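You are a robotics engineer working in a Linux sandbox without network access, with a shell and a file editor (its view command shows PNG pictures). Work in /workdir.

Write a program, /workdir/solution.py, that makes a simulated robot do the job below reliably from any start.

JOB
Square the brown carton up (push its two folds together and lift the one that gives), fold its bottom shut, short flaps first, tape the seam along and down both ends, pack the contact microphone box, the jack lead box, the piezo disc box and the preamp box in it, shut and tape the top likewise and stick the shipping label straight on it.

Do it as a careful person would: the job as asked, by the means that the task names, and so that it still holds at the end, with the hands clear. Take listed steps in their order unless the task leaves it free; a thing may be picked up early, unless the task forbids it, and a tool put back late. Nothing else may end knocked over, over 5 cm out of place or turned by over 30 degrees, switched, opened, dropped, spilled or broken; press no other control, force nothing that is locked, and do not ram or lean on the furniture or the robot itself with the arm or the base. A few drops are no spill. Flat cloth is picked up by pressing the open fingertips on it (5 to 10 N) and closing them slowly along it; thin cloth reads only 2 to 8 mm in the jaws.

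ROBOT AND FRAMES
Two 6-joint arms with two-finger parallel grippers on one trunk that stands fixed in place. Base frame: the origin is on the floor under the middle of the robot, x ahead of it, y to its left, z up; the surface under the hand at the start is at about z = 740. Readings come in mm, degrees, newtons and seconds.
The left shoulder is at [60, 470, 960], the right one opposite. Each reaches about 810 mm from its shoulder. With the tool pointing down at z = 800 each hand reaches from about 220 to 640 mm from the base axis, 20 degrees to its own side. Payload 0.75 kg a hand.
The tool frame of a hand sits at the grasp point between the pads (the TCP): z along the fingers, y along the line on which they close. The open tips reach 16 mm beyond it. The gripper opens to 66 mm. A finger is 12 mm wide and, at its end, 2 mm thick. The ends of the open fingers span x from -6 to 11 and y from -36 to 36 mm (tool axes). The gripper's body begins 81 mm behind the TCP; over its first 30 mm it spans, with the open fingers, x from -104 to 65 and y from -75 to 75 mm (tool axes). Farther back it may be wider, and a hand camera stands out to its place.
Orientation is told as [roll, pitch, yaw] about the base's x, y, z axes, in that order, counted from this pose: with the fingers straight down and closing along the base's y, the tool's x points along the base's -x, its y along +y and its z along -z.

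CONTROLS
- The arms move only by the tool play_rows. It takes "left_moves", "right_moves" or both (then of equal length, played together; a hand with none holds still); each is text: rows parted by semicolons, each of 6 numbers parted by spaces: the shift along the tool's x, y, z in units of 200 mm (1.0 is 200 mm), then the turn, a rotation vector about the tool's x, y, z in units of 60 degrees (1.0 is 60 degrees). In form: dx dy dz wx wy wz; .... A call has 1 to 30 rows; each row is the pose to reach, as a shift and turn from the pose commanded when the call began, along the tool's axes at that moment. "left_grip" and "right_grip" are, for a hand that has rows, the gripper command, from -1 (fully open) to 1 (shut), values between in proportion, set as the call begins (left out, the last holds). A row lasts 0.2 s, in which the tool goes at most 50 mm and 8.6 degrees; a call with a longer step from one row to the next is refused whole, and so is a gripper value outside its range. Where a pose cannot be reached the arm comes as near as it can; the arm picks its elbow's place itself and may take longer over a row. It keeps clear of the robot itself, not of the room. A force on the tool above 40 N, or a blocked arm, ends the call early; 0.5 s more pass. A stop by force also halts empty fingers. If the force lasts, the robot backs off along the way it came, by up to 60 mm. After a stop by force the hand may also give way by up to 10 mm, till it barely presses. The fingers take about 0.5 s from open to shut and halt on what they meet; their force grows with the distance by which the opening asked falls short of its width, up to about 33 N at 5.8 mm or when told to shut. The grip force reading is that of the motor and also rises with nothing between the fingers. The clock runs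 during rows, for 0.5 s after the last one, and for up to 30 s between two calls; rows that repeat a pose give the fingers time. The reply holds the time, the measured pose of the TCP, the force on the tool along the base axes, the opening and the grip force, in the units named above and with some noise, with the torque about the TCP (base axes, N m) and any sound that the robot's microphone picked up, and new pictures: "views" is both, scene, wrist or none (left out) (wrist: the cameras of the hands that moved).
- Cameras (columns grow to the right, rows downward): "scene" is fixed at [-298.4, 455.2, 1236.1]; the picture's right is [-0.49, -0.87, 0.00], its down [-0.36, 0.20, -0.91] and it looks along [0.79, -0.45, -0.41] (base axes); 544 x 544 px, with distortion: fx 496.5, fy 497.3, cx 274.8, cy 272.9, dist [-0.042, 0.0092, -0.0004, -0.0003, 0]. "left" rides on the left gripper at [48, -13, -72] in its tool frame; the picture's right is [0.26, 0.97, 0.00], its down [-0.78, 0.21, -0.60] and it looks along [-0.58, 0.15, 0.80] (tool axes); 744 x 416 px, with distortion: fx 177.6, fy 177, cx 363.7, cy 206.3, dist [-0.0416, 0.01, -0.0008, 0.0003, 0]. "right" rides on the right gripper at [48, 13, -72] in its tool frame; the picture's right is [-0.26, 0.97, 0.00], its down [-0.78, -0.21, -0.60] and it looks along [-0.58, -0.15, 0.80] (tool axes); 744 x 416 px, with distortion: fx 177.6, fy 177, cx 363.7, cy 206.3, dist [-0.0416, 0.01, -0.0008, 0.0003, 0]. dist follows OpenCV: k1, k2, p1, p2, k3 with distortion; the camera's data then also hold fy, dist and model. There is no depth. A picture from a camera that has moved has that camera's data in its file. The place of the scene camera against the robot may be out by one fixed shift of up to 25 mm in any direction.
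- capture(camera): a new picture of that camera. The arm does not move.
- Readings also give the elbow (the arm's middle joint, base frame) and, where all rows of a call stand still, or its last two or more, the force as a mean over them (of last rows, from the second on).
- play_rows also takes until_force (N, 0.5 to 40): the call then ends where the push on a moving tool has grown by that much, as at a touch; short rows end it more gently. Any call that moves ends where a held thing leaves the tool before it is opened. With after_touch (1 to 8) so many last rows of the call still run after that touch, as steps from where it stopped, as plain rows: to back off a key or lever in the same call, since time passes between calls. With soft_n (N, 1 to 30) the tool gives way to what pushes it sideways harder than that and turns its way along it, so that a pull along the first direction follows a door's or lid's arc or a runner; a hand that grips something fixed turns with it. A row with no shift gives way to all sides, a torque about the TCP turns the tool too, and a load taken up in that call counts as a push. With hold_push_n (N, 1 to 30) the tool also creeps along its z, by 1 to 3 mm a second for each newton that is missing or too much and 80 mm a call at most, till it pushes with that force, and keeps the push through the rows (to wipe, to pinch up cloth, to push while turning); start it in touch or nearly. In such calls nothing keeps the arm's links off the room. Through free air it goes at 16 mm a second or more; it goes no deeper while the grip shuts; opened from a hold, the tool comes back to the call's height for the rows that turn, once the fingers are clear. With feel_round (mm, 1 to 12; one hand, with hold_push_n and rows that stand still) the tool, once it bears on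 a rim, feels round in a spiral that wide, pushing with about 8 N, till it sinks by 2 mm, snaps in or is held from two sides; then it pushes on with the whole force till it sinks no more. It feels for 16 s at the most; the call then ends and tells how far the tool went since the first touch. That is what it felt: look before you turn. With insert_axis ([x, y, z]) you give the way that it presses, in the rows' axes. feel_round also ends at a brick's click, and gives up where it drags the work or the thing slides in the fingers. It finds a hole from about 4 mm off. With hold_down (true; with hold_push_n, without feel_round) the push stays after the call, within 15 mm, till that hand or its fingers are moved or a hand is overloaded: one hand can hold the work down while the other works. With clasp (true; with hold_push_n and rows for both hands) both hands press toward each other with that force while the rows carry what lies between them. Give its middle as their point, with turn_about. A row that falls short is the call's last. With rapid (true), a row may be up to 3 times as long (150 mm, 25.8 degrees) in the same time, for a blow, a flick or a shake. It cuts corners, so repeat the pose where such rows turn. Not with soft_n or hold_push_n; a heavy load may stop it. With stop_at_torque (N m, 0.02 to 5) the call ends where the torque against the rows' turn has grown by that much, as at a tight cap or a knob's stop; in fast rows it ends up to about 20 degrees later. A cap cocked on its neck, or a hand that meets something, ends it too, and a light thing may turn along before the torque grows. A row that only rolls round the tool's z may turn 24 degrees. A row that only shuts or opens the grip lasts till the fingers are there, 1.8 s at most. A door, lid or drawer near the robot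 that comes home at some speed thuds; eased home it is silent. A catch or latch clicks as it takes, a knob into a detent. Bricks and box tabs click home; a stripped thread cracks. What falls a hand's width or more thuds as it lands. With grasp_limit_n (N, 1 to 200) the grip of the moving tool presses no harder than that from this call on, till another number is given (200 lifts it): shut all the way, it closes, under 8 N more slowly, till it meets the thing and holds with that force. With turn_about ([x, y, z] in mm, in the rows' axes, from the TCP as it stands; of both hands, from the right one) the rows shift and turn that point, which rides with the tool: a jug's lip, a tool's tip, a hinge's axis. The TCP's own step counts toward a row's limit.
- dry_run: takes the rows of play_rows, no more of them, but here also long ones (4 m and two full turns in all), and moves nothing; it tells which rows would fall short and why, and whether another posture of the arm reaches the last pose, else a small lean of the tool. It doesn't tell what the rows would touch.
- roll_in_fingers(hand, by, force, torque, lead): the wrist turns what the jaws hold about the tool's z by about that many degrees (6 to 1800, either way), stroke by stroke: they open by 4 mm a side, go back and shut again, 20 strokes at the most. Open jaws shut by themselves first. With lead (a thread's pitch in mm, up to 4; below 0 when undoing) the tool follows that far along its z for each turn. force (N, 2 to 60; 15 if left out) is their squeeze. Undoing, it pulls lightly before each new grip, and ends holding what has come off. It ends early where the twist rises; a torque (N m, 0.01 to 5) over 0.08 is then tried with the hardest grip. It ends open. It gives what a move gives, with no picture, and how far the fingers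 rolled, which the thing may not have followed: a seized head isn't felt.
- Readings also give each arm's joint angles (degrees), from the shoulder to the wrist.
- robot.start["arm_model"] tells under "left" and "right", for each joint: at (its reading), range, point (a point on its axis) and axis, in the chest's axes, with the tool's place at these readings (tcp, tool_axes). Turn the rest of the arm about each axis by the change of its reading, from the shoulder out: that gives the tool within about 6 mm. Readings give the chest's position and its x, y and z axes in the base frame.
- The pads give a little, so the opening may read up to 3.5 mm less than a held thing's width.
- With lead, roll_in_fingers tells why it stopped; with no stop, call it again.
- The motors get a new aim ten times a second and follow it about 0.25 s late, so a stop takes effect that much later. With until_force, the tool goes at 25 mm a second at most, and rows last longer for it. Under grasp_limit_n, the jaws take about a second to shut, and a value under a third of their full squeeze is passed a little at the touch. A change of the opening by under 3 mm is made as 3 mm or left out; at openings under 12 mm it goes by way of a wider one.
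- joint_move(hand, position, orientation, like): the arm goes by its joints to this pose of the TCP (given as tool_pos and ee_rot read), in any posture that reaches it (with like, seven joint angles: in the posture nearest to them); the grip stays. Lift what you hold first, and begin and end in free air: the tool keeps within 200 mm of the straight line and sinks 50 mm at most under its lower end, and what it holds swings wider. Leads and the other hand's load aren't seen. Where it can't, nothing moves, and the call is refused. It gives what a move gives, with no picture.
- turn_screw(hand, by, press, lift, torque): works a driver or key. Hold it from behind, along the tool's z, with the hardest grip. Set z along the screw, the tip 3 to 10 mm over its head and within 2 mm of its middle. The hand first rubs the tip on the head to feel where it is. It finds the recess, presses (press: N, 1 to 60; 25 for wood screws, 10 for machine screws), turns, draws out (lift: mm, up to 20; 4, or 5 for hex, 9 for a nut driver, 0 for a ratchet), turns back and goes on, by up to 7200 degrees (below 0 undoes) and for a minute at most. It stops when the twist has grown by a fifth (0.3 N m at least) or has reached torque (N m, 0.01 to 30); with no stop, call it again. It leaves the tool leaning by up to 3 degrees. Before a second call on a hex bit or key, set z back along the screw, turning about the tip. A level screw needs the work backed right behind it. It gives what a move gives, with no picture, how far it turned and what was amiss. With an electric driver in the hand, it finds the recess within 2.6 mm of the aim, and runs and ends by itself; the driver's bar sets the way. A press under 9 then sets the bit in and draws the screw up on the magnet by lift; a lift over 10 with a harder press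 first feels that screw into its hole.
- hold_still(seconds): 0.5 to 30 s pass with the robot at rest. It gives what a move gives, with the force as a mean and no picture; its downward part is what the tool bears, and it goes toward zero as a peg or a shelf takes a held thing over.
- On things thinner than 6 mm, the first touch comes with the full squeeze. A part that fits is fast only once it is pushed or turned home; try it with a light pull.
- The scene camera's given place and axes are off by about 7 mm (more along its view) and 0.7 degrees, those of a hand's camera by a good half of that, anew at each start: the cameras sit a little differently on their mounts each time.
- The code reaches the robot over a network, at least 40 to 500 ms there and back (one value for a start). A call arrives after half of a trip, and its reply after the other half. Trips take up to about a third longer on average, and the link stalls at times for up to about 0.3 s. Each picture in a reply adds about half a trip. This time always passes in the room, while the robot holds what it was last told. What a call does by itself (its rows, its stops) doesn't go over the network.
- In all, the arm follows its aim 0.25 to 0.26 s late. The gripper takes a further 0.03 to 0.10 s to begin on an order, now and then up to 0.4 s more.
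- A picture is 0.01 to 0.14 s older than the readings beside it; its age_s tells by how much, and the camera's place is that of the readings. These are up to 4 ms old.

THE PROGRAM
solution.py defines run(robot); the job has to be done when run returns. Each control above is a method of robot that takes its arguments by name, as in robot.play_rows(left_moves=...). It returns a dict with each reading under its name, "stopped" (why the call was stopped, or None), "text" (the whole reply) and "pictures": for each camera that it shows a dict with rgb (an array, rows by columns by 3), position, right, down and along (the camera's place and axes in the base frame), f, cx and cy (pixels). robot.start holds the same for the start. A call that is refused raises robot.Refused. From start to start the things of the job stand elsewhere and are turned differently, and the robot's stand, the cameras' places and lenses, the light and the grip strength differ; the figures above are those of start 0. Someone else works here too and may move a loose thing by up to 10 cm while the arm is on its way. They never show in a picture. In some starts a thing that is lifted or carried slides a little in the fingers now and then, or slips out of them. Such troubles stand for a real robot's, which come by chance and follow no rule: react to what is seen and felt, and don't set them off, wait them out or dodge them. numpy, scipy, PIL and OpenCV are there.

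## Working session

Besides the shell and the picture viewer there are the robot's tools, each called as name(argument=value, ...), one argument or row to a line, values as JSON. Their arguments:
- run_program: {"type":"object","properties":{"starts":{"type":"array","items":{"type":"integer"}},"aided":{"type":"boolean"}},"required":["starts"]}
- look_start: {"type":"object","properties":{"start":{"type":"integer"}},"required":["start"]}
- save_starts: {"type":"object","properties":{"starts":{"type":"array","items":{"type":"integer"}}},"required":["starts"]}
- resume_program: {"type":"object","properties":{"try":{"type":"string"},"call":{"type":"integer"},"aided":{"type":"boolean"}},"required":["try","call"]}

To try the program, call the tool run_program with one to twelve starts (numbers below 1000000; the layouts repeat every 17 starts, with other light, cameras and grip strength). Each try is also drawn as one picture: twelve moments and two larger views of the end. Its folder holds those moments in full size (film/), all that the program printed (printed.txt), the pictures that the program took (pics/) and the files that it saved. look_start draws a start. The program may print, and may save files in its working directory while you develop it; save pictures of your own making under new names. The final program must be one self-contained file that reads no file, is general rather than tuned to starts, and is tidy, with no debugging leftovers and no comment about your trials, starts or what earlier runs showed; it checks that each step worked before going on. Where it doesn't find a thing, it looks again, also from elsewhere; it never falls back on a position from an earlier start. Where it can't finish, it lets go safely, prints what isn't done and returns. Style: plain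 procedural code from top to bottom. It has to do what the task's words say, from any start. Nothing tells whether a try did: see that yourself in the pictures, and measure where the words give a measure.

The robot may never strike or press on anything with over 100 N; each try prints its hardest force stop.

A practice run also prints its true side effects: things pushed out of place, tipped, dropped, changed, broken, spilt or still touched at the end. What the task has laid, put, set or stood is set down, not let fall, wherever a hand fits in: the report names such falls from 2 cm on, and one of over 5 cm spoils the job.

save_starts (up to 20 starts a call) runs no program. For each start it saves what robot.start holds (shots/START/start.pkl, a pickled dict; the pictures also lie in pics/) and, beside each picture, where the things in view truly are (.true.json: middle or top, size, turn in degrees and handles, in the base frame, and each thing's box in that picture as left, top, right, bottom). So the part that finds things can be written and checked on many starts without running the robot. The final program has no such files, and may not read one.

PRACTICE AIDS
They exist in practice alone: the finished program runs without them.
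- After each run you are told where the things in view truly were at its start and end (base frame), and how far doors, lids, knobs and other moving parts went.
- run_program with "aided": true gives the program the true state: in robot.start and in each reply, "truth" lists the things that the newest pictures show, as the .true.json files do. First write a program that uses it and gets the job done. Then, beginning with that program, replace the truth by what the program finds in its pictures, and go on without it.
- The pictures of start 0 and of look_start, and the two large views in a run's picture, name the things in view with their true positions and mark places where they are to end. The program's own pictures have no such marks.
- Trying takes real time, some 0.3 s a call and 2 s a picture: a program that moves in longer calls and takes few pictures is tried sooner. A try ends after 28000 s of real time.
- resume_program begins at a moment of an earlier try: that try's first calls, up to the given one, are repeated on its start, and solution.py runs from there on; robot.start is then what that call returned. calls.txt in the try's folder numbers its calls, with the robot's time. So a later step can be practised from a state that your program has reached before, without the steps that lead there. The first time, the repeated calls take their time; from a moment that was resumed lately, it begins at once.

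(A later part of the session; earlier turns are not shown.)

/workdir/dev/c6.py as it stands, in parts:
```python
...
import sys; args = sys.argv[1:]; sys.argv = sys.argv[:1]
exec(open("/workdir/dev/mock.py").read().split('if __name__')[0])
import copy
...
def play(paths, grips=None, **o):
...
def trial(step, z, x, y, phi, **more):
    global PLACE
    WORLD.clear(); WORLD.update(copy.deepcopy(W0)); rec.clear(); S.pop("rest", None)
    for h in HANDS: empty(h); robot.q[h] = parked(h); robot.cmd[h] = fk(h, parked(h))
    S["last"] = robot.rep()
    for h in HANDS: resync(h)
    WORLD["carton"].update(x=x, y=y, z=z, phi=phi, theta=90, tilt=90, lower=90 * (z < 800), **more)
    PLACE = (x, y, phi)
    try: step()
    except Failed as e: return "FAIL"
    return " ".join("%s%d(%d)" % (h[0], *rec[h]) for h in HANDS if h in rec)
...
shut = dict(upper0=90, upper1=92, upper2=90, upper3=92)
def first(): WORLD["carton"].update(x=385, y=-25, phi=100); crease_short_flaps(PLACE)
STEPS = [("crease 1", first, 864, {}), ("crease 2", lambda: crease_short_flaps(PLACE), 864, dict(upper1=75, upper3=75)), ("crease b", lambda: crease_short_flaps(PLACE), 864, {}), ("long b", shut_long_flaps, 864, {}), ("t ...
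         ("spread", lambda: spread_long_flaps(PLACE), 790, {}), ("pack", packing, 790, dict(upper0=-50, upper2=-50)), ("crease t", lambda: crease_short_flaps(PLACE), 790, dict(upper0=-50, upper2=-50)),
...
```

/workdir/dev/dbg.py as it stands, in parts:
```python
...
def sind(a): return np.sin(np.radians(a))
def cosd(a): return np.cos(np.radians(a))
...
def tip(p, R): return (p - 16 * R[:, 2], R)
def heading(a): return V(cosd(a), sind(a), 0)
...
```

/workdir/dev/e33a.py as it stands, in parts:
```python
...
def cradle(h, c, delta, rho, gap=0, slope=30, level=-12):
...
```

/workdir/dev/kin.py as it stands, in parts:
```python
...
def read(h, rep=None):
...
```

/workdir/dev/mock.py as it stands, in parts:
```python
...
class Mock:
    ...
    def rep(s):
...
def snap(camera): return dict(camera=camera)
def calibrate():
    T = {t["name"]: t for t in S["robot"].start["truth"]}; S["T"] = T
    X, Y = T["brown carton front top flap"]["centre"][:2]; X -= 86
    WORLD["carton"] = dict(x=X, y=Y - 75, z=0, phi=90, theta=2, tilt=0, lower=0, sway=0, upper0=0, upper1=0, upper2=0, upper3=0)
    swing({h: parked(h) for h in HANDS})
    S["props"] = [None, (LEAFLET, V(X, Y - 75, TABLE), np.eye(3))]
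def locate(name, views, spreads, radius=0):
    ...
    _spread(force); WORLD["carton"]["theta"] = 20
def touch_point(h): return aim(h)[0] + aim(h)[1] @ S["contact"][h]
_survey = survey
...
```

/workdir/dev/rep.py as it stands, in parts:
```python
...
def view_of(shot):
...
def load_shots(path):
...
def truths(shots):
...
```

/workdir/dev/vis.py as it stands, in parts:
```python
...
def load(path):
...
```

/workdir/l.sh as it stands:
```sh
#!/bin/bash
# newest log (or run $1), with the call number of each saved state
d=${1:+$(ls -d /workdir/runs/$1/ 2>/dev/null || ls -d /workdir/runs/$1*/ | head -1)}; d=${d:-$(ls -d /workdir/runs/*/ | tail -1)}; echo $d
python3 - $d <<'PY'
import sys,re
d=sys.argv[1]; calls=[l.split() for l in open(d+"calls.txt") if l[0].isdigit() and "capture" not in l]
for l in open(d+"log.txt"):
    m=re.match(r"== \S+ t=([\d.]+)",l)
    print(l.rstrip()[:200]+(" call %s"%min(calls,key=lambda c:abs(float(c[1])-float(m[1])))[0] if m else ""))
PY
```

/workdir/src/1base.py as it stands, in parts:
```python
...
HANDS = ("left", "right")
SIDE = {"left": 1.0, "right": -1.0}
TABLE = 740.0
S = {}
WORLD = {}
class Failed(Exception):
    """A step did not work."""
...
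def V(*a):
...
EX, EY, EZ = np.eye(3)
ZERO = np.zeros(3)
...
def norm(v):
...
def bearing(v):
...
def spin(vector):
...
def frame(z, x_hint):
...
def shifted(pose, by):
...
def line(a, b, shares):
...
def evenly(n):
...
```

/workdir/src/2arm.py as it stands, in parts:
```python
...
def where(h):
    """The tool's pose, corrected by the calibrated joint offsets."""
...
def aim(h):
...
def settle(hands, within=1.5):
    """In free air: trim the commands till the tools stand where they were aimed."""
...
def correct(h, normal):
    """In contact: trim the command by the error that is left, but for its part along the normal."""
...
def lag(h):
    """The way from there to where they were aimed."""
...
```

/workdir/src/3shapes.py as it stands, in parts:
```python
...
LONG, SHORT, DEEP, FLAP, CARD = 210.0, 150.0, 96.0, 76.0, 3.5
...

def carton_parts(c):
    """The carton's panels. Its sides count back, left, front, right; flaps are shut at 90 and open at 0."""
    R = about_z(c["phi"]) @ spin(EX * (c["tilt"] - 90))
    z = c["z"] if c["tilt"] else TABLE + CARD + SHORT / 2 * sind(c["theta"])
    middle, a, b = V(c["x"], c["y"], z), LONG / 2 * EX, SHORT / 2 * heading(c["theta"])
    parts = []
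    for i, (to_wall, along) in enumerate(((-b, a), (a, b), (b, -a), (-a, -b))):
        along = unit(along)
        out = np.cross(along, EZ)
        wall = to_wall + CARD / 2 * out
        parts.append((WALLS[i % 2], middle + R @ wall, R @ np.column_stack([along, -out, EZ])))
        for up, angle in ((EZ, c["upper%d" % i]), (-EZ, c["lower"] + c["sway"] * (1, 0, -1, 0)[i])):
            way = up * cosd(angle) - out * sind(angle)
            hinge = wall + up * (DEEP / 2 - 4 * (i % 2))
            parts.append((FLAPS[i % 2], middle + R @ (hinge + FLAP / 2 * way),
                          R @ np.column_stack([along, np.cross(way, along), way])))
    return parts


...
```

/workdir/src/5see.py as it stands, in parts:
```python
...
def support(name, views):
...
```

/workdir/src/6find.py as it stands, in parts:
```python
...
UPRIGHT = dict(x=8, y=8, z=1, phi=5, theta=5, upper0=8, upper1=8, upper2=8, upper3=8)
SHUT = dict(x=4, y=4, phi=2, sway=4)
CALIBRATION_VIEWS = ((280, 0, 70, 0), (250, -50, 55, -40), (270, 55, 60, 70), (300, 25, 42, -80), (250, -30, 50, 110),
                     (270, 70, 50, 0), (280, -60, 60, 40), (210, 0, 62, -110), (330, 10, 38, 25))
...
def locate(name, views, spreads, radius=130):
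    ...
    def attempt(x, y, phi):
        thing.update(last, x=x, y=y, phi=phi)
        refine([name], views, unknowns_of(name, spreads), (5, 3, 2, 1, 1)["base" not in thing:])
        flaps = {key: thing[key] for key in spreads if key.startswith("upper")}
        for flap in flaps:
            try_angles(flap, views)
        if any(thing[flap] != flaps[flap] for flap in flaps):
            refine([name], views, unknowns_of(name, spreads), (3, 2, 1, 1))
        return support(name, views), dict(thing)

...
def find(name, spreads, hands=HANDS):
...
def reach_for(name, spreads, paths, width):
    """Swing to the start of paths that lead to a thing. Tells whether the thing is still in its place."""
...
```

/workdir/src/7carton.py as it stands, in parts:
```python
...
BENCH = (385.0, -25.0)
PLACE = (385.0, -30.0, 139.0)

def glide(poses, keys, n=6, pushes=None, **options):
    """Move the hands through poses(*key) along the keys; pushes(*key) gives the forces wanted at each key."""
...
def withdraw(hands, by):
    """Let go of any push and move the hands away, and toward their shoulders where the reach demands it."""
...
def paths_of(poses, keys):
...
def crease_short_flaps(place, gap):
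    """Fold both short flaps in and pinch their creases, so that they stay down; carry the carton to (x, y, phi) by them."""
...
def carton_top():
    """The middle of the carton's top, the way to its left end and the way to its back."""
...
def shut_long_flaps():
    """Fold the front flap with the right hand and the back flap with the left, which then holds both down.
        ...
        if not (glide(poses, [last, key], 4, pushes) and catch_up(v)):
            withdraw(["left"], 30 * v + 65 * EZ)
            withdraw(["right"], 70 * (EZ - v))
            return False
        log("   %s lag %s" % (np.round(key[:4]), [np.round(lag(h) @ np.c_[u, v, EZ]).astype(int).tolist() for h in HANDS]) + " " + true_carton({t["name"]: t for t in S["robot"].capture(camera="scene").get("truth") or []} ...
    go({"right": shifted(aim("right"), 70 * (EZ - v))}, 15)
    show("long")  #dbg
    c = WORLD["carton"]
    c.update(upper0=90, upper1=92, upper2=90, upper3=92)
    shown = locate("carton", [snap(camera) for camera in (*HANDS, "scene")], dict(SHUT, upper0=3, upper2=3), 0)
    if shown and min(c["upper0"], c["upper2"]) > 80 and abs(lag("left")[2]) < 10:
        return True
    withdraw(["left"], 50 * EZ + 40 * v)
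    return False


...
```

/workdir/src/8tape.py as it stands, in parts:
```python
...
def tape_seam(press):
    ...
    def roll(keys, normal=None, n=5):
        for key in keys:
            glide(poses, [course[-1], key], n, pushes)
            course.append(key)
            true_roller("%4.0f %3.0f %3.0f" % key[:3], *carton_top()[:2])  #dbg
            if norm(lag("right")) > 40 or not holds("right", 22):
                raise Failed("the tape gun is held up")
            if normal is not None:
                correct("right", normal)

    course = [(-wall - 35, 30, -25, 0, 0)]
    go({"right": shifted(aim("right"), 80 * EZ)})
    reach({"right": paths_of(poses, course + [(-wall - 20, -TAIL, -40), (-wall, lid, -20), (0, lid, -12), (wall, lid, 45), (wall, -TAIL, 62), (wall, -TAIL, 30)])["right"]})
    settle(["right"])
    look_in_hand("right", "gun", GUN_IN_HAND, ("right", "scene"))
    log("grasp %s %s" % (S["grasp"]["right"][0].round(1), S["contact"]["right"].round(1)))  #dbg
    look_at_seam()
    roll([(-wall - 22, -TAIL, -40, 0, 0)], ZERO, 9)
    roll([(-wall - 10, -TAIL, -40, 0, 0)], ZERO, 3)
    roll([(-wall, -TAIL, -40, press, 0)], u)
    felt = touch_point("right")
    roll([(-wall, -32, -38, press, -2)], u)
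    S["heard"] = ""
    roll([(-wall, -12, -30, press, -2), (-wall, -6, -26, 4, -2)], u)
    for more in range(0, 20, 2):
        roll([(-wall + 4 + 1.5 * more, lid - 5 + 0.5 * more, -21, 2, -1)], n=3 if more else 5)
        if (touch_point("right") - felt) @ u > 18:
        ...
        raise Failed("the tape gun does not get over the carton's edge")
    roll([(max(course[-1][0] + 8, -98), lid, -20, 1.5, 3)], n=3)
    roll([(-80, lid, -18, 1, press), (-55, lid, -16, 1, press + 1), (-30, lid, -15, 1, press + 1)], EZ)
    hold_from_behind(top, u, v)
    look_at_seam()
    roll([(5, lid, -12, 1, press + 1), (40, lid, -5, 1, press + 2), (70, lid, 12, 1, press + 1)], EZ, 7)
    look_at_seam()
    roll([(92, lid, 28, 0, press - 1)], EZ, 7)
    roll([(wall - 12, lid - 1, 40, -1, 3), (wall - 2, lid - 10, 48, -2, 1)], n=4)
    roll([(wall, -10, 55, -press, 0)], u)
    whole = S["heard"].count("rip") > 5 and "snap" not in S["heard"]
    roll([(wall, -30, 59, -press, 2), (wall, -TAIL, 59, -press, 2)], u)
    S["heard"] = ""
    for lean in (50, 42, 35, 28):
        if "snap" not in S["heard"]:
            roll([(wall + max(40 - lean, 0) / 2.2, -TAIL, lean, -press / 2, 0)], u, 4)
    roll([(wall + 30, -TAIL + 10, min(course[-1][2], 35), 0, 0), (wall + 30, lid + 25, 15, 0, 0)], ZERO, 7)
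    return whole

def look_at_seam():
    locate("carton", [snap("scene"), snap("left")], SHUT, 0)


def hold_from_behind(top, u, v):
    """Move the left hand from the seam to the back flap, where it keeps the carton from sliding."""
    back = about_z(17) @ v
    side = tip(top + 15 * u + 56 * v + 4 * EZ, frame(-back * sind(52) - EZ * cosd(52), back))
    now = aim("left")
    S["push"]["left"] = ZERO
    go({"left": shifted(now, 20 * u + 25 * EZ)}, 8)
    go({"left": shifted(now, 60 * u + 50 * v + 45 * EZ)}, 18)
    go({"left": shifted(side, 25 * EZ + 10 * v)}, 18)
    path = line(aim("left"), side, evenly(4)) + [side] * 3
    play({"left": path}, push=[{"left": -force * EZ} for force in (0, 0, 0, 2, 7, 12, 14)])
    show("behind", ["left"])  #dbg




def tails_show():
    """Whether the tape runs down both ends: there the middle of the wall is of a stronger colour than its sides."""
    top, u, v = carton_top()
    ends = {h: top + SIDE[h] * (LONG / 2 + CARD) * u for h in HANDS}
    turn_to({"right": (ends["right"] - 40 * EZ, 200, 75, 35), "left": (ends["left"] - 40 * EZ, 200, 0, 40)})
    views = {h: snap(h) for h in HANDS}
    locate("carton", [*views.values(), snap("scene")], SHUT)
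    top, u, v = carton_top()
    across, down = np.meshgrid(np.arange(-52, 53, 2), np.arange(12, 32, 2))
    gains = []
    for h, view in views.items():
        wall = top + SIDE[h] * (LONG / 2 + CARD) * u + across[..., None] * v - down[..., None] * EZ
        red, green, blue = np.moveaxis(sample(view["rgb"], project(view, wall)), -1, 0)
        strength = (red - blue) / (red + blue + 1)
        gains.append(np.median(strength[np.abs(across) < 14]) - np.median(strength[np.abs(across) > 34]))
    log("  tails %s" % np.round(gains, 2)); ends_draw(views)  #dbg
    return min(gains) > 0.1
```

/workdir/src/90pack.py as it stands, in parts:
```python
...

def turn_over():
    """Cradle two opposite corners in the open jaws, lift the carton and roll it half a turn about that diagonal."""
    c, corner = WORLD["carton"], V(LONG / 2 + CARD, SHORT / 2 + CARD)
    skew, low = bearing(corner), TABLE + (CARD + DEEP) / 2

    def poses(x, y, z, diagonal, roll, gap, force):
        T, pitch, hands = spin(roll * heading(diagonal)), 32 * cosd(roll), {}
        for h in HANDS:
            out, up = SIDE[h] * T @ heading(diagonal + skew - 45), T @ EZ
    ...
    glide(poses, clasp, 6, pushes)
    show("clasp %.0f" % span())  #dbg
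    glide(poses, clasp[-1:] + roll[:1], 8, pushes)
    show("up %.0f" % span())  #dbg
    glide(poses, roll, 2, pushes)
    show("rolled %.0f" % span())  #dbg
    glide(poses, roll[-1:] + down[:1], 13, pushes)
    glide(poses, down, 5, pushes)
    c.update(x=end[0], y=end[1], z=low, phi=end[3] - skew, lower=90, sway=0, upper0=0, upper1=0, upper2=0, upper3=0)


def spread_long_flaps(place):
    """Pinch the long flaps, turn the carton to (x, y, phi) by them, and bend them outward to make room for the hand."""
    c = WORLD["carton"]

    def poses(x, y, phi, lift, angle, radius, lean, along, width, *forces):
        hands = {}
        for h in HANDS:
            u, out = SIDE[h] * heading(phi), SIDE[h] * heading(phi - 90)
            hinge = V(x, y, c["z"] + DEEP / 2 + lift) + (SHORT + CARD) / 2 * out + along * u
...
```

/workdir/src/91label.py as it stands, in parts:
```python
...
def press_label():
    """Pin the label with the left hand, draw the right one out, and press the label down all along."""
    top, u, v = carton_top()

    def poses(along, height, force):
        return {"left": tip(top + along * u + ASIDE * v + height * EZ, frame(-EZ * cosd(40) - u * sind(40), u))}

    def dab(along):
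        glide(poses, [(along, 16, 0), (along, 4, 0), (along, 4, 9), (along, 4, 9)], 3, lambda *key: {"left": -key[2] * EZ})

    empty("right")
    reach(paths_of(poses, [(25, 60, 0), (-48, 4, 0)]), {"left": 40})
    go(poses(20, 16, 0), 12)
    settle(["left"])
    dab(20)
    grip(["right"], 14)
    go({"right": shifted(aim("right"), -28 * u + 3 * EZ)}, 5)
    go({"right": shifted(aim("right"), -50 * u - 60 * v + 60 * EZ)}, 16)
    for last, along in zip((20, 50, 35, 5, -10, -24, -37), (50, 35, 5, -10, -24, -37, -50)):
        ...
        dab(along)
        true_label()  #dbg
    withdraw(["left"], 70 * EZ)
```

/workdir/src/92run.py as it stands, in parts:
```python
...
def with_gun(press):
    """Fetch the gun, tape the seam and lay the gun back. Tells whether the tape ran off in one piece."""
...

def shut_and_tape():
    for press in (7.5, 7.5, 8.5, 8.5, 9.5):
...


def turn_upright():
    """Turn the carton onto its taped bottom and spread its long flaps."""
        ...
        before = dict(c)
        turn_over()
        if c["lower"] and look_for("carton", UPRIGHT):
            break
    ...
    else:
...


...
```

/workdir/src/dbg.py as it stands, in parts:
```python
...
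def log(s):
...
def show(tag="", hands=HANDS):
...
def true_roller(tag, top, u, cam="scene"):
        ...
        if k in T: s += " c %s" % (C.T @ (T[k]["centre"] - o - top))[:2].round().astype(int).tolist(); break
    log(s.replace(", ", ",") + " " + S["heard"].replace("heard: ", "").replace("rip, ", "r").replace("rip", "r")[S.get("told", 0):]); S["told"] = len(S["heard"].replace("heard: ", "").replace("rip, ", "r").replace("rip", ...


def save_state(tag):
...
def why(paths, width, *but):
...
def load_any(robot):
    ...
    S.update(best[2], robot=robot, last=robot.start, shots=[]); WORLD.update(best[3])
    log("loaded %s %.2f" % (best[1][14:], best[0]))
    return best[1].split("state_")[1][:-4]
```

View /workdir/runs/077_start3/ends.jpg

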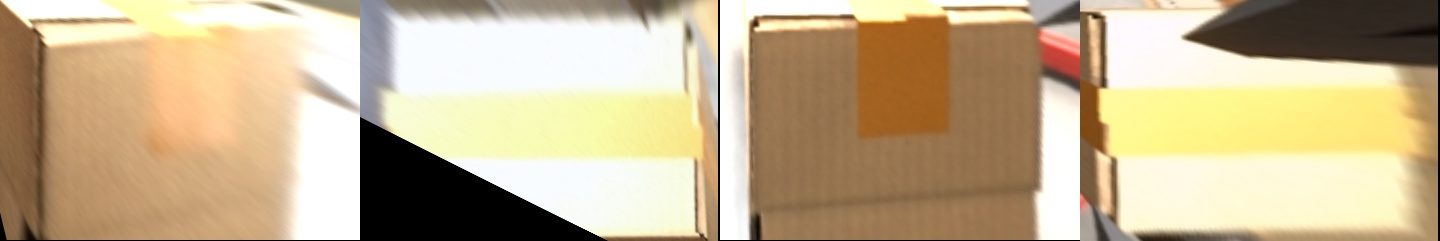

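```bash
cd /workdir && python3 dev/mont.py 1 0.6 runs/077_start3/see_021_car.jpg; ./l.sh 078 | grep -E "tails|FAILED|^==|creased|see.* carton" | head -22 | cut -c1-150
```

```text
== s3 t=221.4 call 97
  see#3 carton 0.91 [386,-25,865] phi 101 th 86 -9/1/-0/-0 || [390,-21,864] yaw -80 tilt 90 phi 100 th 87 b -7/0/0/0 t ?/-1/?/1
creased t=241.9 | l [370,78,895] off [3,2,2] F [-2,4,3] w 19.4 | r [410,-129,893] off [5,-3,0] F [-4,-5,1] w 20.1
  see#6 carton 0.89 [389,-35,866] phi 141 th 89 -8/97/-0/99 || [394,-30,864] yaw -38 tilt 90 phi 142 th 87 b -7/96/-1/96 t ?/-1/1/?
== s4 t=263.5 call 111
  see#9 carton 0.84 [390,-35,865] phi 141 th 88 -8/97/0/98 || [394,-30,864] yaw -38 tilt 90 phi 142 th 87 b -7/96/-1/96 t 1/?/1/?
  see#12 carton 0.58 [394,-32,866] phi 144 th 89 93/92/91/92 || [394,-26,864] yaw -35 tilt 90 phi 145 th 92 b 90/90/90/90 t 5/-1/?/?
== shut t=312.9 call 147
== gun t=336.0 call 161
  see#20 carton 0.62 [395,-27,866] phi 144 th 89 93/92/91/92 || [396,-22,864] yaw -35 tilt 90 phi 145 th 92 b 90/90/90/90 t ?/-1/?/?
  see#22 carton 0.69 [389,-26,866] phi 145 th 89 93/92/91/92 || [396,-22,864] yaw -35 tilt 90 phi 145 th 92 b 90/90/90/90 t 8/-1/?/1
  see#24 carton 0.65 [394,-24,866] phi 145 th 89 93/92/91/92 ||  th 92 b 90/90/90/? t 12/-1/?/1
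== taped t=415.6 call 232
  see#27 carton 0.80 [394,-26,865] phi 145 th 93 97/84/91/84 || [396,-22,864] yaw -35 tilt 90 phi 145 th 92 b 90/90/90/90 t 6/-1/-1/?
  see#30 carton 0.82 [393,-26,865] phi 144 th 93 97/84/91/84 || [396,-22,864] yaw -35 tilt 90 phi 145 th 92 b 90/90/90/90 t ?/-1/?/1
  tails [0.01 0.19]
  see#33 carton 0.79 [393,-27,866] phi 144 th 93 99/86/107/84 || [396,-22,864] yaw -35 tilt 90 phi 145 th 92 b 90/90/90/90 t 6/?/-1/?
  see#36 carton 0.75 [395,-25,865] phi 144 th 93 88/92/94/92 || [398,-20,864] yaw -35 tilt 90 phi 145 th 92 b 90/90/90/90 t 8/-1/-2/?
== shut+ t=503.3 call 283
== gun+ t=529.8 call 300
  see#46 carton 0.67 [396,-26,865] phi 145 th 93 88/92/94/92 || [399,-18,864] yaw -35 tilt 90 th 92 b 90/90/90/? t 9/-1/?/1
  FAILED the right arm cannot reach [ 638. -187.  987.]
```

View /workdir/v/m.png

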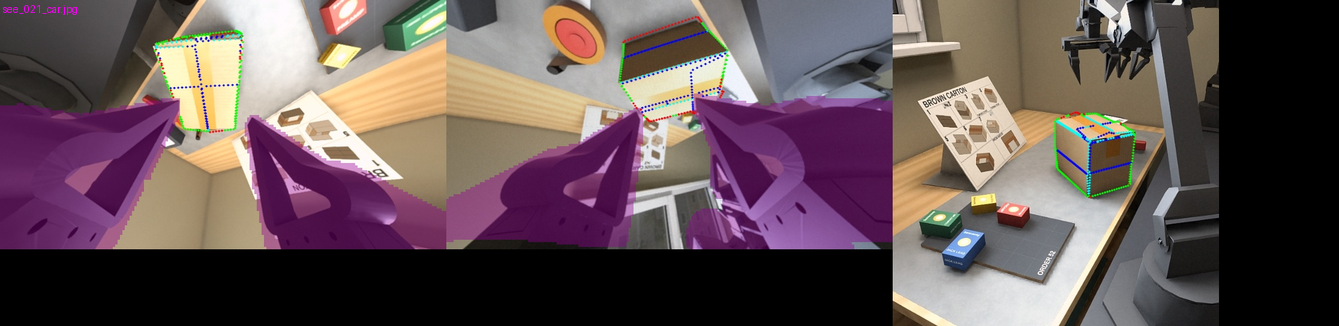

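```bash
cd /workdir && ./l.sh 078 | grep -v late | awk '/^== gun /{f=1} /^== taped /{f=0} f' | cut -c1-130;  ./l.sh 078 | awk '/^== s4/{f=1} /^== shut /{f=0} f' | grep late | tr -d ' \n'
```

```text
== gun t=336.0 call 161
  see#18 gun 0.70 [-1,-1,-1] phi 0 tilt 87 || err [-4, -8, -2] yaw 30 tilt 88
grasp [-0.1  0.6 -1.5] [155.3  32.3 101.9]
  see#20 carton 0.62 [395,-27,866] phi 144 th 89 93/92/91/92 || [396,-22,864] yaw -35 tilt 90 phi 145 th 92 b 90/90/90/90 t ?/-1/?
  -142 -50 -40 read [-144,0,-51] F [3,-2,-2] w 21.7 true [-143,8,-48] lean -39 tip -0 c [1,4]
  -130 -50 -40 read [-129,1,-52] F [-13,12,-7] w 21.7 true [-129,11,-52] lean -40 tip -0 c [1,4]
  -120 -50 -40 read [-115,-5,-51] F [-18,12,-5] w 22.0 true [-120,4,-57] lean -37 tip -0 c [1,4] r
  -120 -32 -38 read [-109,1,-31] F [-8,1,-10] w 22.8 true [-120,8,-44] lean -33 tip -0 c [2,5]
  -120 -12 -30 read [-106,0,-9] F [-15,12,-5] w 23.0 true [-121,6,-21] lean -23 tip 1 c [2,5]
  -120  -6 -26 read [-106,4,-3] F [-10,11,-5] w 23.0 true [-120,9,-13] lean -21 tip 1 c [2,5]
  -116   9 -21 read [-103,2,12] F [-9,13,-2] w 21.7 true [-102,8,10] lean -20 tip 0 c [1,7]
  -114  10 -21 read [-99,1,12] F [-9,13,-2] w 21.7 true [-100,4,10] lean -21 tip 1 c [1,7]
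  -110  11 -21 read [-97,1,12] F [-9,13,-2] w 21.7 true [-97,5,10] lean -20 tip 1 c [1,7]
   -98  14 -20 read [-89,-1,10] F [-8,12,0] w 21.7 true [-87,4,11] lean -20 tip 1 c [1,7]
   -80  14 -18 read [-78,-5,8] F [-7,9,4] w 21.7 true [-73,1,11] lean -19 tip 1 c [1,7] r
   -55  14 -16 read [-54,-2,8] F [-6,9,5] w 21.7 true [-47,4,11] lean -17 tip 0 c [1,7] r
   -30  14 -15 read [-29,0,9] F [-5,8,6] w 21.7 true [-24,3,10] lean -16 tip 1 c [1,7] r
behind t=386.6 | l [433,44,928] off [14,10,0] F [3,-1,25] w 65.9
  see#22 carton 0.69 [389,-26,866] phi 145 th 89 93/92/91/92 || [396,-22,864] yaw -35 tilt 90 phi 145 th 92 b 90/90/90/90 t 8/-1/?
     5  14 -12 read [8,-1,9] F [-4,9,6] w 21.7 true [15,3,10] lean -14 tip 1 c [-3,12] rr
    40  14  -5 read [41,-1,10] F [-2,6,7] w 21.7 true [45,3,9] lean -6 tip 0 c [-4,12] r
    70  14  12 read [61,1,11] F [-3,-6,4] w 21.7 true [64,4,10] lean 14 tip 1 c [-3,14] r
  see#24 carton 0.65 [394,-24,866] phi 145 th 89 93/92/91/92 ||  th 92 b 90/90/90/? t 12/-1/?/1
    92  14  28 read [83,-1,10] F [-5,-7,3] w 21.7 true [82,1,11] lean 31 tip 1 c [-1,12]
   108  13  40 read [104,0,11] F [-5,-7,-1] w 21.7 true [102,1,11] lean 42 tip 1 c [-1,12] r
   118   4  48 read [118,-2,-7] F [-7,-10,-6] w 21.7 true [120,0,-9] lean 46 tip 1 c [-1,12]
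   120 -10  55 read [107,-4,-18] F [-3,-8,-4] w 22.6 true [120,-3,-31] lean 48 tip 1 c [-1,13]
   120 -30  59 read [106,0,-35] F [3,0,0] w 22.6 true [120,-3,-50] lean 52 tip 1 c [0,14]
   120 -50  59 read [107,-3,-53] F [6,0,-1] w 22.6 true [120,-6,-68] lean 53 tip 1 c [0,14]
   120 -50  50 read [104,1,-47] F [10,11,-6] w 22.8 true [117,-3,-60] lean 46 tip 2 c [-1,15]
   120 -50  42 read [107,-3,-49] F [9,11,-6] w 22.6 true [121,-3,-59] lean 37 tip 1 c [-1,15]
   123 -50  35 read [111,-2,-48] F [8,11,-4] w 22.4 true [126,-2,-56] lean 30 tip 1 c [-1,16] snap
   150 -40  35 read [157,2,-41] F [-7,-10,-5] w 21.7 true [162,8,-49] lean 31 tip -1 c [-1,16]
   150  39  15 read [154,3,37] F [1,1,-7] w 21.7 true [159,7,31] lean 13 tip -1 c [-1,16]
late[('l',-9)]late[('l',-7)]late[('l',-6)]late[('l',7)]late[('l',7)]late[('l',8)]late[('l',8)]late[('l',8)]late[('l',5)]
```

View /workdir/runs/078_start1/ends.jpg

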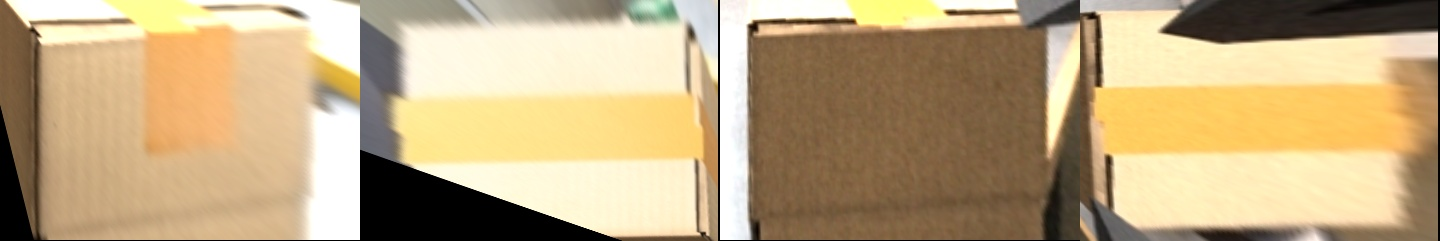

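```bash
cd /workdir && python3 dev/mont.py 1 1.0 runs/078_start1/see_022_car.jpg@0,0,1488,480 runs/078_start1/see_024_car.jpg@0,0,1488,480; cat dev/rep.py
```

```text
"""Replay saved shots through snap()."""
import glob, sys, os
os.chdir('/workdir')
for f in sorted(glob.glob('src/[1-9]*.py')) + ['src/dbg.py']: exec(compile(open(f).read(), f, 'exec'))
np.set_printoptions(precision=1, suppress=True, linewidth=200)
def to_rpy(R): return Rotation.from_matrix(R @ DOWNWARD).as_euler("xyz", degrees=True)
def reply_of(shot):
    r = dict(time_s=shot.get('t', 0), pictures={shot['cam']: shot['pic']}, truth=shot['truth'])
    for h in HANDS:
        p, R = fk(h, shot['motors'][h])
        r.update({h + "_tool_pos": p, h + "_ee_rot": to_rpy(R), h + "_joint angles": np.insert(shot['motors'][h], 2, 0), h + "_grip_width": shot['width'][h]})
    return r
class Replay:
    def __init__(s, shots): s.start = reply_of(shots[0])
    def capture(s, camera):
        S['last'] = reply_of(s.shot); return dict(pictures=S['last']['pictures'], truth=s.shot['truth'])
def view_of(shot):
    S['robot'].shot = shot
    return snap(shot['cam'])
def load_shots(path):
    shots = pickle.load(open(path, 'rb'))
    for x in shots:
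        if x['pic']['rgb'].ndim == 1: x['pic']['rgb'] = cv2.imdecode(x['pic']['rgb'], -1)
    begin(Replay(shots)); return shots
def truths(shots):
    return {t['name']: t for s in shots for t in s['truth'] or []}
def calib(shots, views):
    c = WORLD["carton"] = dict(x=450, y=-20, z=0, phi=90, theta=2, tilt=0, lower=0, upper0=0, upper1=0, upper2=0, upper3=0)
    c['x'], c['y'], c['phi'] = search("carton", views[:1], 200, range(-20, 21, 10))[0]
    unk = [(c,'x',15),(c,'y',15),(c,'phi',5)]
    refine(["carton"], views[:1], unk, (3,2,1))
    unk += [(S['offset'][h], i, sp) for h in HANDS for i, sp in enumerate((1,.5,.5,3,2,3))] + [(S['mount'][h], i, sp) for h in HANDS for i, sp in enumerate((4,4,4,.3,.3,.3))] + [(S['mount']['scene'], i, sp) for i, sp in enumerate((12,12,12,.7,.7,.7))]
    refine(["carton"], views[:1]+views[3:], unk, (6,4,3,2))
    for v in views: mask(v)
    refine(["carton"], views[:1]+views[3:], unk, (1,1,1))
    return unk
def crop(view, name, half=70, zoom=3):
    im = overlay(view, [name], zoom); u = project(view, edge_points(parts_of(name, WORLD[name]))).mean(0)
    return cv2.getRectSubPix(im, (2*half*zoom, 2*half*zoom), tuple(float(v) for v in u*zoom))
```

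View /workdir/v/m.png

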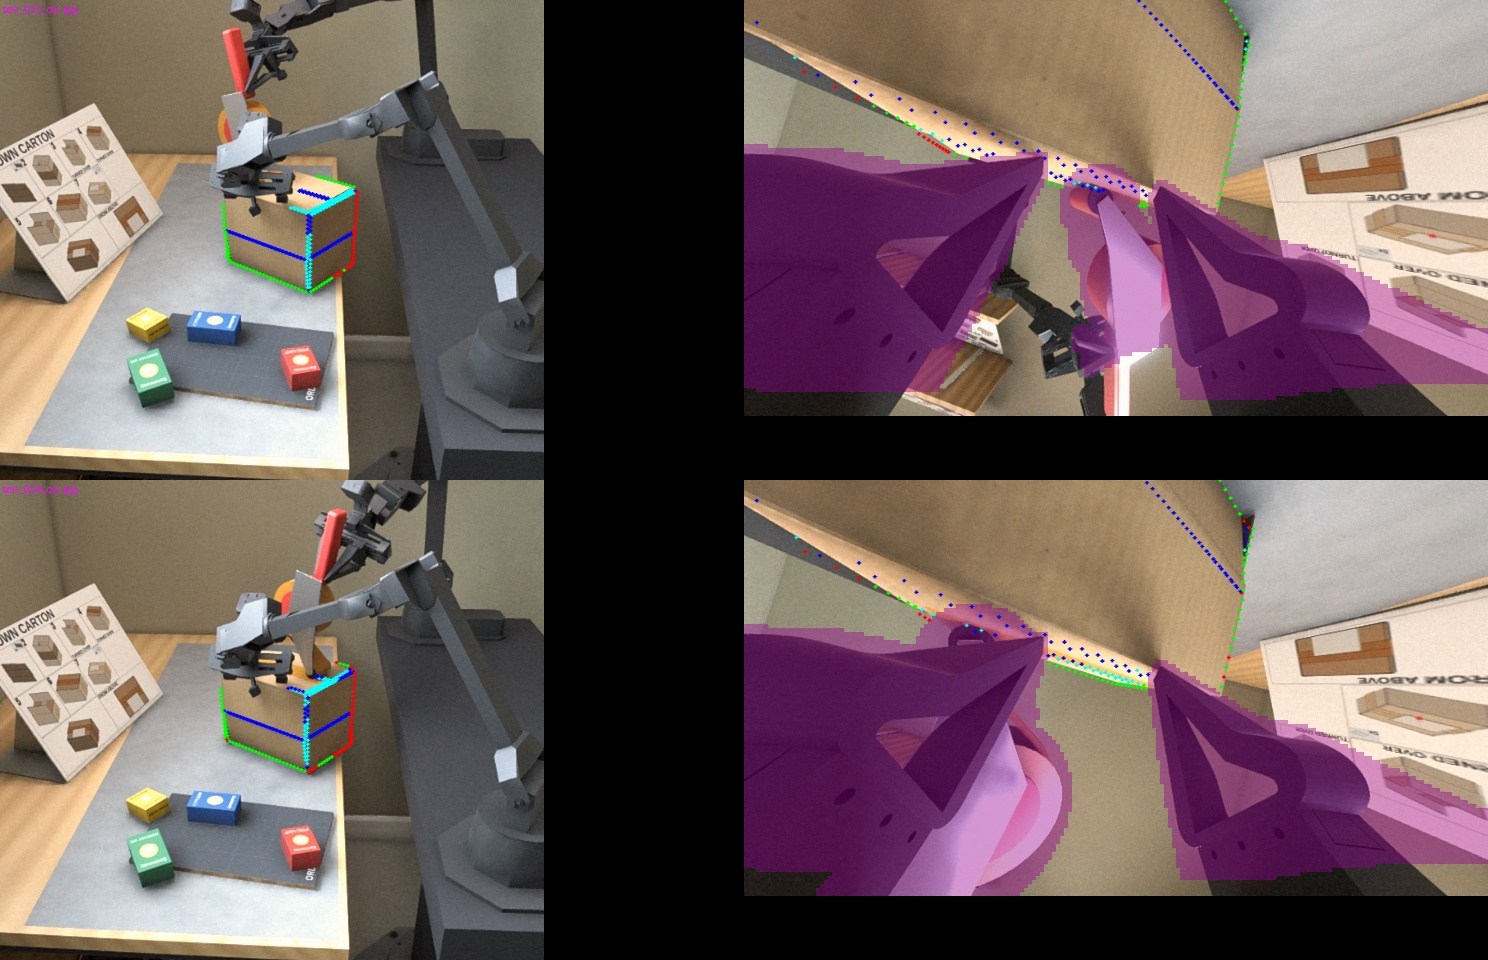

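```bash
cd /workdir && python3 - <<'EOF'
def sub(f, a, b):
    s = open(f).read(); assert s.count(a) >= 1, (f, a); open(f, "w").write(s.replace(a, b, 1))
sub("src/3shapes.py", '''for up, angle in ((EZ, c["upper%d" % i]), (-EZ, c["lower"] + c["sway"] * (1, 0, -1, 0)[i])):''', '''for up, angle in ((EZ, c["upper%d" % i]), (-EZ, c["lower%d" % i])):''')
sub("src/3shapes.py", '''def carton_parts(c):''', '''def flaps(end, *angles):
    return {"%s%d" % (end, i): angle for i, angle in enumerate(angles)}


def carton_parts(c):''')
sub("src/6find.py", "lower=0, sway=0, upper0=0, upper1=0, upper2=0, upper3=0)", "**flaps(\"upper\", 0, 0, 0, 0), **flaps(\"lower\", 0, 0, 0, 0))")
sub("dev/mock.py", "lower=0, sway=0, upper0=0, upper1=0, upper2=0, upper3=0)", "**flaps(\"upper\", 0, 0, 0, 0), **flaps(\"lower\", 0, 0, 0, 0))")
sub("src/6find.py", "SHUT = dict(x=4, y=4, phi=2, sway=4)", "SHUT = dict(x=4, y=4, phi=2, theta=3, lower0=5, lower2=5)")
sub("src/6find.py", "flaps = {key: thing[key] for key in spreads if key.startswith(\"upper\")}\n        for flap in flaps:", "angles = {key: thing[key] for key in spreads if key.startswith(\"upper\")}\n        for flap in angles:")
sub("src/6find.py", "!= flaps[flap] for flap in flaps", "!= angles[flap] for flap in angles")
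sub("src/90pack.py", "lower=90, sway=0, upper0=0, upper1=0, upper2=0, upper3=0)", "**flaps(\"upper\", 0, 0, 0, 0), **flaps(\"lower\", 90, 90, 90, 90))")
sub("src/92run.py", 'if c["lower"] and', 'if c["lower1"] and')
sub("src/dbg.py", '''    log("loaded''', '''    upgrade(WORLD["carton"])
    log("loaded''')
open("src/dbg.py", "a").write('''

def upgrade(c):
    if "lower" in c: c.update(flaps("lower", *(c["lower"] + c.get("sway", 0) * V(1, 0, -1, 0)))); del c["lower"]
    return c
''')
for f in ("dev/c5.py", "dev/c6.py"): sub(f, "lower=90 * (z < 800)", '**flaps("lower", *[90 * (z < 800)] * 4)')
open("dev/rep.py", "a").write('''
def load_run(run):
    shots = load_shots("runs/%s/shots.pkl" % run)
    state, world = pickle.load(open(max(glob.glob("runs/%s/state_*.pkl" % run), key=os.path.getmtime), "rb"))
    for k in ("offset", "mount", "seat", "cast", "props"): S[k] = state[k]
    return shots
def set_world(shot):
    WORLD.clear(); WORLD.update({k: dict(v) for k, v in shot["world"].items()}); upgrade(WORLD["carton"])
def carton_truth(shots):
    """middle, phi of the long walls, theta"""
    W = {k.replace("brown carton", "").strip(): v for k, v in truths(shots).items() if k.startswith("brown carton")}
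    for a, b in (("", "back wall"), ("left wall", "right wall")):
        if a in W and b in W: return (V(*W[a]["centre"]) + W[b]["centre"]) / 2, W[""]["yaw"] % 180 if "" in W else np.nan
report = lambda *a: None
''')
EOF
cat > dev/d1.py <<'EOF'
exec(open("/workdir/dev/rep.py").read())
VAR = {"old": (dict(x=4, y=4, phi=2), 0), "new": (SHUT, 0), "scene": (SHUT, 1)}
for run in sys.argv[1:]:
    shots = load_run(run)
    for i in range(1, len(shots)):
        if [s["cam"] for s in shots[i - 1:i + 1]] == ["scene", "left"] and "gun" not in shots[i]["world"]:
            tr = carton_truth(shots[i - 1:i + 1]) or carton_truth(shots[i-2:i + 1])
            if tr is None: continue
            out = "%s #%d" % (run, i + 1)
            for name, (sp, scene) in VAR.items():
                set_world(shots[i]); views = [view_of(s) for s in shots[i - 1:i + 1 - scene]]
                locate("carton", views, sp, 0); c = WORLD["carton"]; top, u, v = carton_top(); d = top - tr[0]
                out += " | %s %.2f u%3.0f v%3.0f phi%4.1f th%3.0f" % (name, support("carton", views), d @ u, d @ v, c["phi"] - tr[1], c["theta"])
            print(out)
EOF
python3 dev/d1.py 077_start3 078_start1
```

```text
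077_start3 #14 | old 0.71 u -5 v -3 phi-1.2 th 88 | new 0.83 u -6 v -3 phi-1.1 th 90 | scene 0.94 u -2 v -3 phi-0.8 th 93
077_start3 #16 | old 0.66 u  0 v -5 phi-1.3 th 88 | new 0.86 u -2 v -4 phi-1.0 th 93 | scene 0.90 u -1 v -3 phi-0.9 th 93
077_start3 #18 | old 0.65 u -1 v -5 phi-1.1 th 88 | new 0.84 u -2 v -4 phi-1.0 th 92 | scene 0.91 u -1 v -3 phi-0.9 th 93
077_start3 #35 | old 0.93 u -3 v -4 phi-0.6 th 93 | new 0.94 u -2 v -3 phi-0.4 th 92 | scene 0.94 u -2 v -3 phi-0.7 th 92
077_start3 #37 | old 0.84 u -3 v -3 phi-0.5 th 93 | new 0.85 u -4 v -5 phi-0.6 th 92 | scene 0.88 u -2 v -3 phi-0.6 th 93
077_start3 #39 | old 0.90 u -5 v -5 phi-0.3 th 93 | new 0.91 u -4 v -5 phi-0.4 th 92 | scene 0.91 u -2 v -4 phi-0.8 th 93
077_start3 #56 | old 0.90 u -3 v -5 phi-1.0 th 93 | new 0.92 u -2 v -4 phi-0.9 th 92 | scene 0.91 u -1 v -4 phi-1.2 th 93
077_start3 #58 | old 0.86 u -1 v -3 phi-1.2 th 93 | new 0.88 u -3 v -5 phi-1.2 th 93 | scene 0.91 u -1 v -4 phi-1.2 th 93
078_start1 #20 | old 0.52 u -4 v -9 phi-0.7 th 89 | new 0.75 u -2 v -5 phi-1.2 th 90 | scene 0.86 u  2 v -5 phi-0.3 th 92
078_start1 #22 | old 0.62 u  5 v -5 phi-0.1 th 89 | new 0.75 u  1 v -5 phi-0.2 th 93 | scene 0.73 u  2 v -5 phi-0.5 th 92
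078_start1 #46 | old 0.70 u -2 v -9 phi-0.6 th 93 | new 0.69 u -2 v -8 phi-0.1 th 92 | scene 0.76 u  1 v -5 phi-0.4 th 93
078_start1 #63 | old 0.75 u -0 v -5 phi-1.5 th 95 | new 0.84 u  0 v -4 phi-1.1 th 93 | scene 0.88 u  1 v -6 phi-0.5 th 92
```

```bash
cd /workdir && python3 - <<'EOF'
def sub(f, a, b):
    s = open(f).read(); assert s.count(a) >= 1, (f, a); open(f, "w").write(s.replace(a, b, 1))
f = "src/90pack.py"
s = open(f).read()
a, b = s.index("def turn_over"), s.index("def spread_long_flaps")
s = s[:a] + '''def cradle(place, flip):
    """Cradle two opposite corners in the open jaws and carry the carton to (x, y, phi).

    With flip it is rolled half a turn about that diagonal on the way, onto its taped end.
    """
    c, corner = WORLD["carton"], V(LONG / 2 + CARD, SHORT / 2 + CARD)
    skew, z = bearing(corner), TABLE + (CARD + DEEP) / 2 if flip else c["z"]

    def poses(x, y, z, diagonal, roll, gap, force):
        T, pitch, hands = spin(roll * heading(diagonal)), 32 * cosd(roll), {}
        for h in HANDS:
            out, up = SIDE[h] * T @ heading(diagonal + skew - 45), T @ EZ
            edge = V(x, y, z) + (-28 if flip else 22) * up + SIDE[h] * norm(corner) * heading(diagonal)
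            hands[h] = tip(edge + out * (gap - 33 + 6 * abs(sind(pitch))), frame(-out * cosd(pitch) - up * sind(pitch), up))
        return hands

    def pushes(*key):
        return {h: -SIDE[h] * key[-1] * heading(key[3]) for h in HANDS}

    def stations(pose, *keys):
        return [(*np.add(pose, (0, 0, up, 0, 0)), gap, force) for up, gap, force in keys]

    def span():  #dbg
        return norm(np.subtract(*[where(h)[0] for h in HANDS])) - norm(np.subtract(*[aim(h)[0] for h in HANDS]))  #dbg

    now, end = (c["x"], c["y"], c["z"], c["phi"] - skew, 0), (*place[:2], z, place[2] + (skew if flip else -skew), 180 * flip)
    clasp = stations(now, (60, 45, 0), (0, 45, 0), (0, 0, 0), (0, 0, 10))
    air = [(400, -15, 935, 100, angle, 0, 10) for angle in range(0, 181, 15)] if flip else stations(now, (18, 0, 10))
    down = stations(end, (18, 0, 10), (-5, 0, 10), (0, 0, 0), (16, 42, 0), (70, 46, 0))
    why(paths_of(poses, clasp + air + down), 66, "carton")  #dbg
    if not reach_for("carton", SHUT, paths_of(poses, clasp + air + down), 66):
        return
    glide(poses, clasp, 6, pushes)
    show("clasp %.0f" % span())  #dbg
    glide(poses, clasp[-1:] + air[:1], 8, pushes)
    show("up %.0f" % span())  #dbg
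    if flip:
        glide(poses, air, 2, pushes)
        show("rolled %.0f" % span())  #dbg
        c.update(z=z, **flaps("upper", 0, 0, 0, 0), **flaps("lower", 90, 90, 90, 90))
    glide(poses, air[-1:] + down[:1], 13, pushes)
    glide(poses, down, 5, pushes)
    c.update(zip(("x", "y", "phi"), place))


''' + s[b:]
open(f, "w").write(s)

f = "src/7carton.py"
sub(f, "PLACE = (385.0, -30.0, 139.0)", "PLACE = (383.0, -30.0, 137.0)")
sub(f, '''    c.update(upper0=90, upper1=92, upper2=90, upper3=92)
    shown = locate("carton", [snap(camera) for camera in (*HANDS, "scene")], dict(SHUT, upper0=3, upper2=3), 0)
    if shown and min(c["upper0"], c["upper2"]) > 80 and abs(lag("left")[2]) < 10:
        return True
    withdraw(["left"], 50 * EZ + 40 * v)
    return False
''', '''    c.update(flaps("upper", 90, 92, 90, 92), theta=90)
    if locate("carton", [snap("right"), snap("scene")], SHUT, 0) and abs(lag("left")[2]) < 8:
        return True
    withdraw(["left"], 50 * EZ + 40 * v)
    return False


def hold_down(pose, force):
    """Set the left fingertips down at the pose and press."""
    path = line(aim("left"), pose, evenly(5)) + [pose] * 3
    play({"left": path}, push=[{"left": -force * share * EZ} for share in (0, 0, 0, 0, 0.15, 0.5, 0.85, 1)])
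    correct("left", EZ)


def hold_long_flaps():
    """Hold long flaps that are already shut. Tells whether the carton was in its place."""
    top, u, v = carton_top()
    pose = tip(top + 25 * u + 5 * EZ, frame(-EZ * cosd(40) - u * sind(40), u))
    if not reach_for("carton", SHUT, {"left": [shifted(pose, 40 * EZ), pose]}, 66):
        return False
    hold_down(pose, 16)
    return True
''')
f = "src/8tape.py"
sub(f, '''    path = line(aim("left"), side, evenly(4)) + [side] * 3
    play({"left": path}, push=[{"left": -force * EZ} for force in (0, 0, 0, 2, 7, 12, 14)])
''', '''    settle(["left"])
    hold_down(side, 14)
''')
sub(f, "15 * u + 56 * v + 4 * EZ", "15 * u + 52 * v + 4 * EZ")
sub(f, '''[snap("scene"), snap("left")], SHUT, 0)''', '''[snap("scene")], SHUT, 0)''')
sub(f, '''            if normal is not None:
                correct("right", normal)
''', '''            if normal is not None:
                correct("right", normal)
            if norm(lag("left")[:2]) > 4:
                correct("left", EZ)
''')
sub(f, '''    roll([(wall, -10, 55, -press, 0)], u)
''', '''    look_at_seam()
    roll([(wall, -10, 55, -press, 0)], u)
''')
sub(f, '''(wall - 2, lid - 10, 48, -2, 1)], n=4)''', '''(wall - 2, lid - 10, 48, -2, 1)], n=4)''')
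sub(f, "return min(gains) > 0.1", "return min(gains) > 0.045")
sub("src/dbg.py", '''    log(s.replace(", ", ",") + " " + S["heard"]''', '''    s += " L%s" % (C.T @ lag("left")).round().astype(int).tolist()
    log(s.replace(", ", ",") + " " + S["heard"]''')
sub("src/6find.py", "CALIBRATION_VIEWS =", "NEARLY_SHUT = dict(SHUT, x=8, y=8, phi=4, upper0=6, upper2=6)\nCALIBRATION_VIEWS =")
f = "src/92run.py"
s = open(f).read()
a, b = s.index("def shut_and_tape"), s.index("def turn_upright")
s = s[:a] + '''def is_shut():
    return min(WORLD["carton"]["upper0"], WORLD["carton"]["upper2"]) > 70


def in_place():
    """Whether the carton stands where the right arm can take the gun over it."""
    c = WORLD["carton"]
    return norm((c["x"] - PLACE[0], c["y"] - PLACE[1])) < 18 and -2 < c["phi"] - PLACE[2] < 8


def shut_and_tape():
    c = WORLD["carton"]
    for press in (7.5, 7.5, 8, 8.5, 8.5, 9, 9.5):
        if not in_place() and min(c["upper0"], c["upper2"]) > -20:
            cradle((*PLACE[:2], PLACE[2] + 2), False)
            find("carton", NEARLY_SHUT)
        whole = False
        if hold_long_flaps() if is_shut() else shut_long_flaps():
            save_state("shut")  #dbg
            whole = with_gun(press)
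            withdraw(["left"], 50 * EZ + 40 * carton_top()[2])
        find("carton", NEARLY_SHUT)
        if whole and is_shut() and tails_show():
            c.update(flaps("upper", 90, 92, 90, 92))
            return
    raise Failed("the seam is not taped")


''' + s[b:]
open(f, "w").write(s)
sub(f, "        turn_over()\n", "        cradle((380, -12, 82), True)\n")
for g in ("dev/c5.py", "dev/c6.py"):
    sub(g, '("flip", turn_over, 864, shut)', '("flip", lambda: cradle((380, -12, 82), True), 864, shut), ("move b", lambda: cradle((383, -30, 139), False), 864, shut), ("move t", lambda: cradle((383, -30, 139), False), 790, shut), ("hold", hold_long_flaps, 790, shut)')
    s = open(g).read().replace("crease_short_flaps(PLACE)", "crease_short_flaps(PLACE, 19)"); open(g, "w").write(s)
sub("dev/mock.py", 'def touch_point(h)', 'def lag(h): return ZERO\ndef touch_point(h)')
EOF
./mk.sh fa.py; python3 dev/c5.py "[(383,-30),(396,-20),(372,-42)]" "(135,138,141,144,147)" | grep -E "==|tape|move|flip|hold"; grep room /tmp/mock/log.txt | grep -v "^room" | sort -t' ' -k5 -n | awk '{print $3,$4,$5,"|",$14,$15,$16}' | sort | uniq -c | sort -k3 -n | head -8
```

```text
== 383 -30 (135,138,141,144,147)
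tape b    l27(1) r9(1)   | l30(1) r16(1)  | l32(1) r21(1)  | l34(1) r26(1)  | l36(1) r22(1)  near!
flip      l17(4) r10(4)  | l17(4) r10(4)  | l17(4) r10(4)  | l17(4) r10(4)  | l15(5) r10(4)  
move b    l47(1) r43(1)  | l48(1) r43(1)  | l47(2) r42(1)  | l44(2) r40(1)  | l42(2) r38(1)  
move t    l36(1) r32(1)  | l36(1) r32(1)  | l36(1) r32(1)  | l36(1) r30(1)  | l36(1) r28(1)  
hold      l39(1)         | l38(1)         | l38(1)         | l37(1)         | l36(1)         
tape t    l21(1) r4(1)   | l23(1) r10(1)  | l25(1) r15(1)  | l27(1) r19(1)  | l28(1) r17(1)  near!
== 396 -20 (135,138,141,144,147)
tape b    FAIL           | l28(1) r13(1)  | l31(1) r19(1)  | l33(1) r23(1)  | l35(1) r18(1)  near!
flip      l17(4) r10(4)  | l17(4) r10(4)  | l17(4) r10(4)  | l17(4) r10(4)  | l17(4) r10(4)  
move b    l46(1) r43(1)  | l48(1) r42(1)  | l48(1) r40(1)  | l45(2) r38(1)  | l43(2) r35(1)  
move t    l35(1) r32(1)  | l36(1) r32(1)  | l36(1) r30(1)  | l36(1) r28(1)  | l36(1) r26(1)  
hold      l39(1)         | l39(1)         | l38(1)         | l38(1)         | l37(1)         
tape t    FAIL           | l22(1) r8(1)   | l24(1) r13(1)  | l26(1) r18(1)  | l28(1) r13(1)  near!
== 372 -42 (135,138,141,144,147)
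tape b    l28(1) r13(1)  | l30(1) r19(1)  | l32(1) r24(1)  | l34(1) r28(1)  | l36(1) r25(1)  near!
flip      l17(4) r10(4)  | l17(4) r10(4)  | l17(4) r10(4)  | l17(4) r10(4)  | l14(5) r10(4)  
move b    l47(1) r43(1)  | l48(1) r43(1)  | l46(2) r43(1)  | l44(2) r42(1)  | l41(2) r40(1)  
move t    l36(1) r32(1)  | l36(1) r32(1)  | l36(1) r32(1)  | l36(1) r32(1)  | l36(1) r30(1)  
hold      l38(1)         | l37(1)         | l37(1)         | l36(1)         | l35(1)         
tape t    l21(1) r8(1)   | l23(1) r13(1)  | l25(1) r18(1)  | l27(1) r21(1)  | l29(1) r20(1)  near!
      1 -9 preamp0 step | r -25 gun0
      1 44 baseL step | r 36 prop1
      1 45 baseL step | r 33 prop1
      1 46 baseL step | r 33 prop1
      1 47 baseL step | r 20 baseR
      1 47 baseL step | r 25 baseR
      1 47 baseL step | r 26 baseR
      1 47 baseL step | r 30 baseR
```

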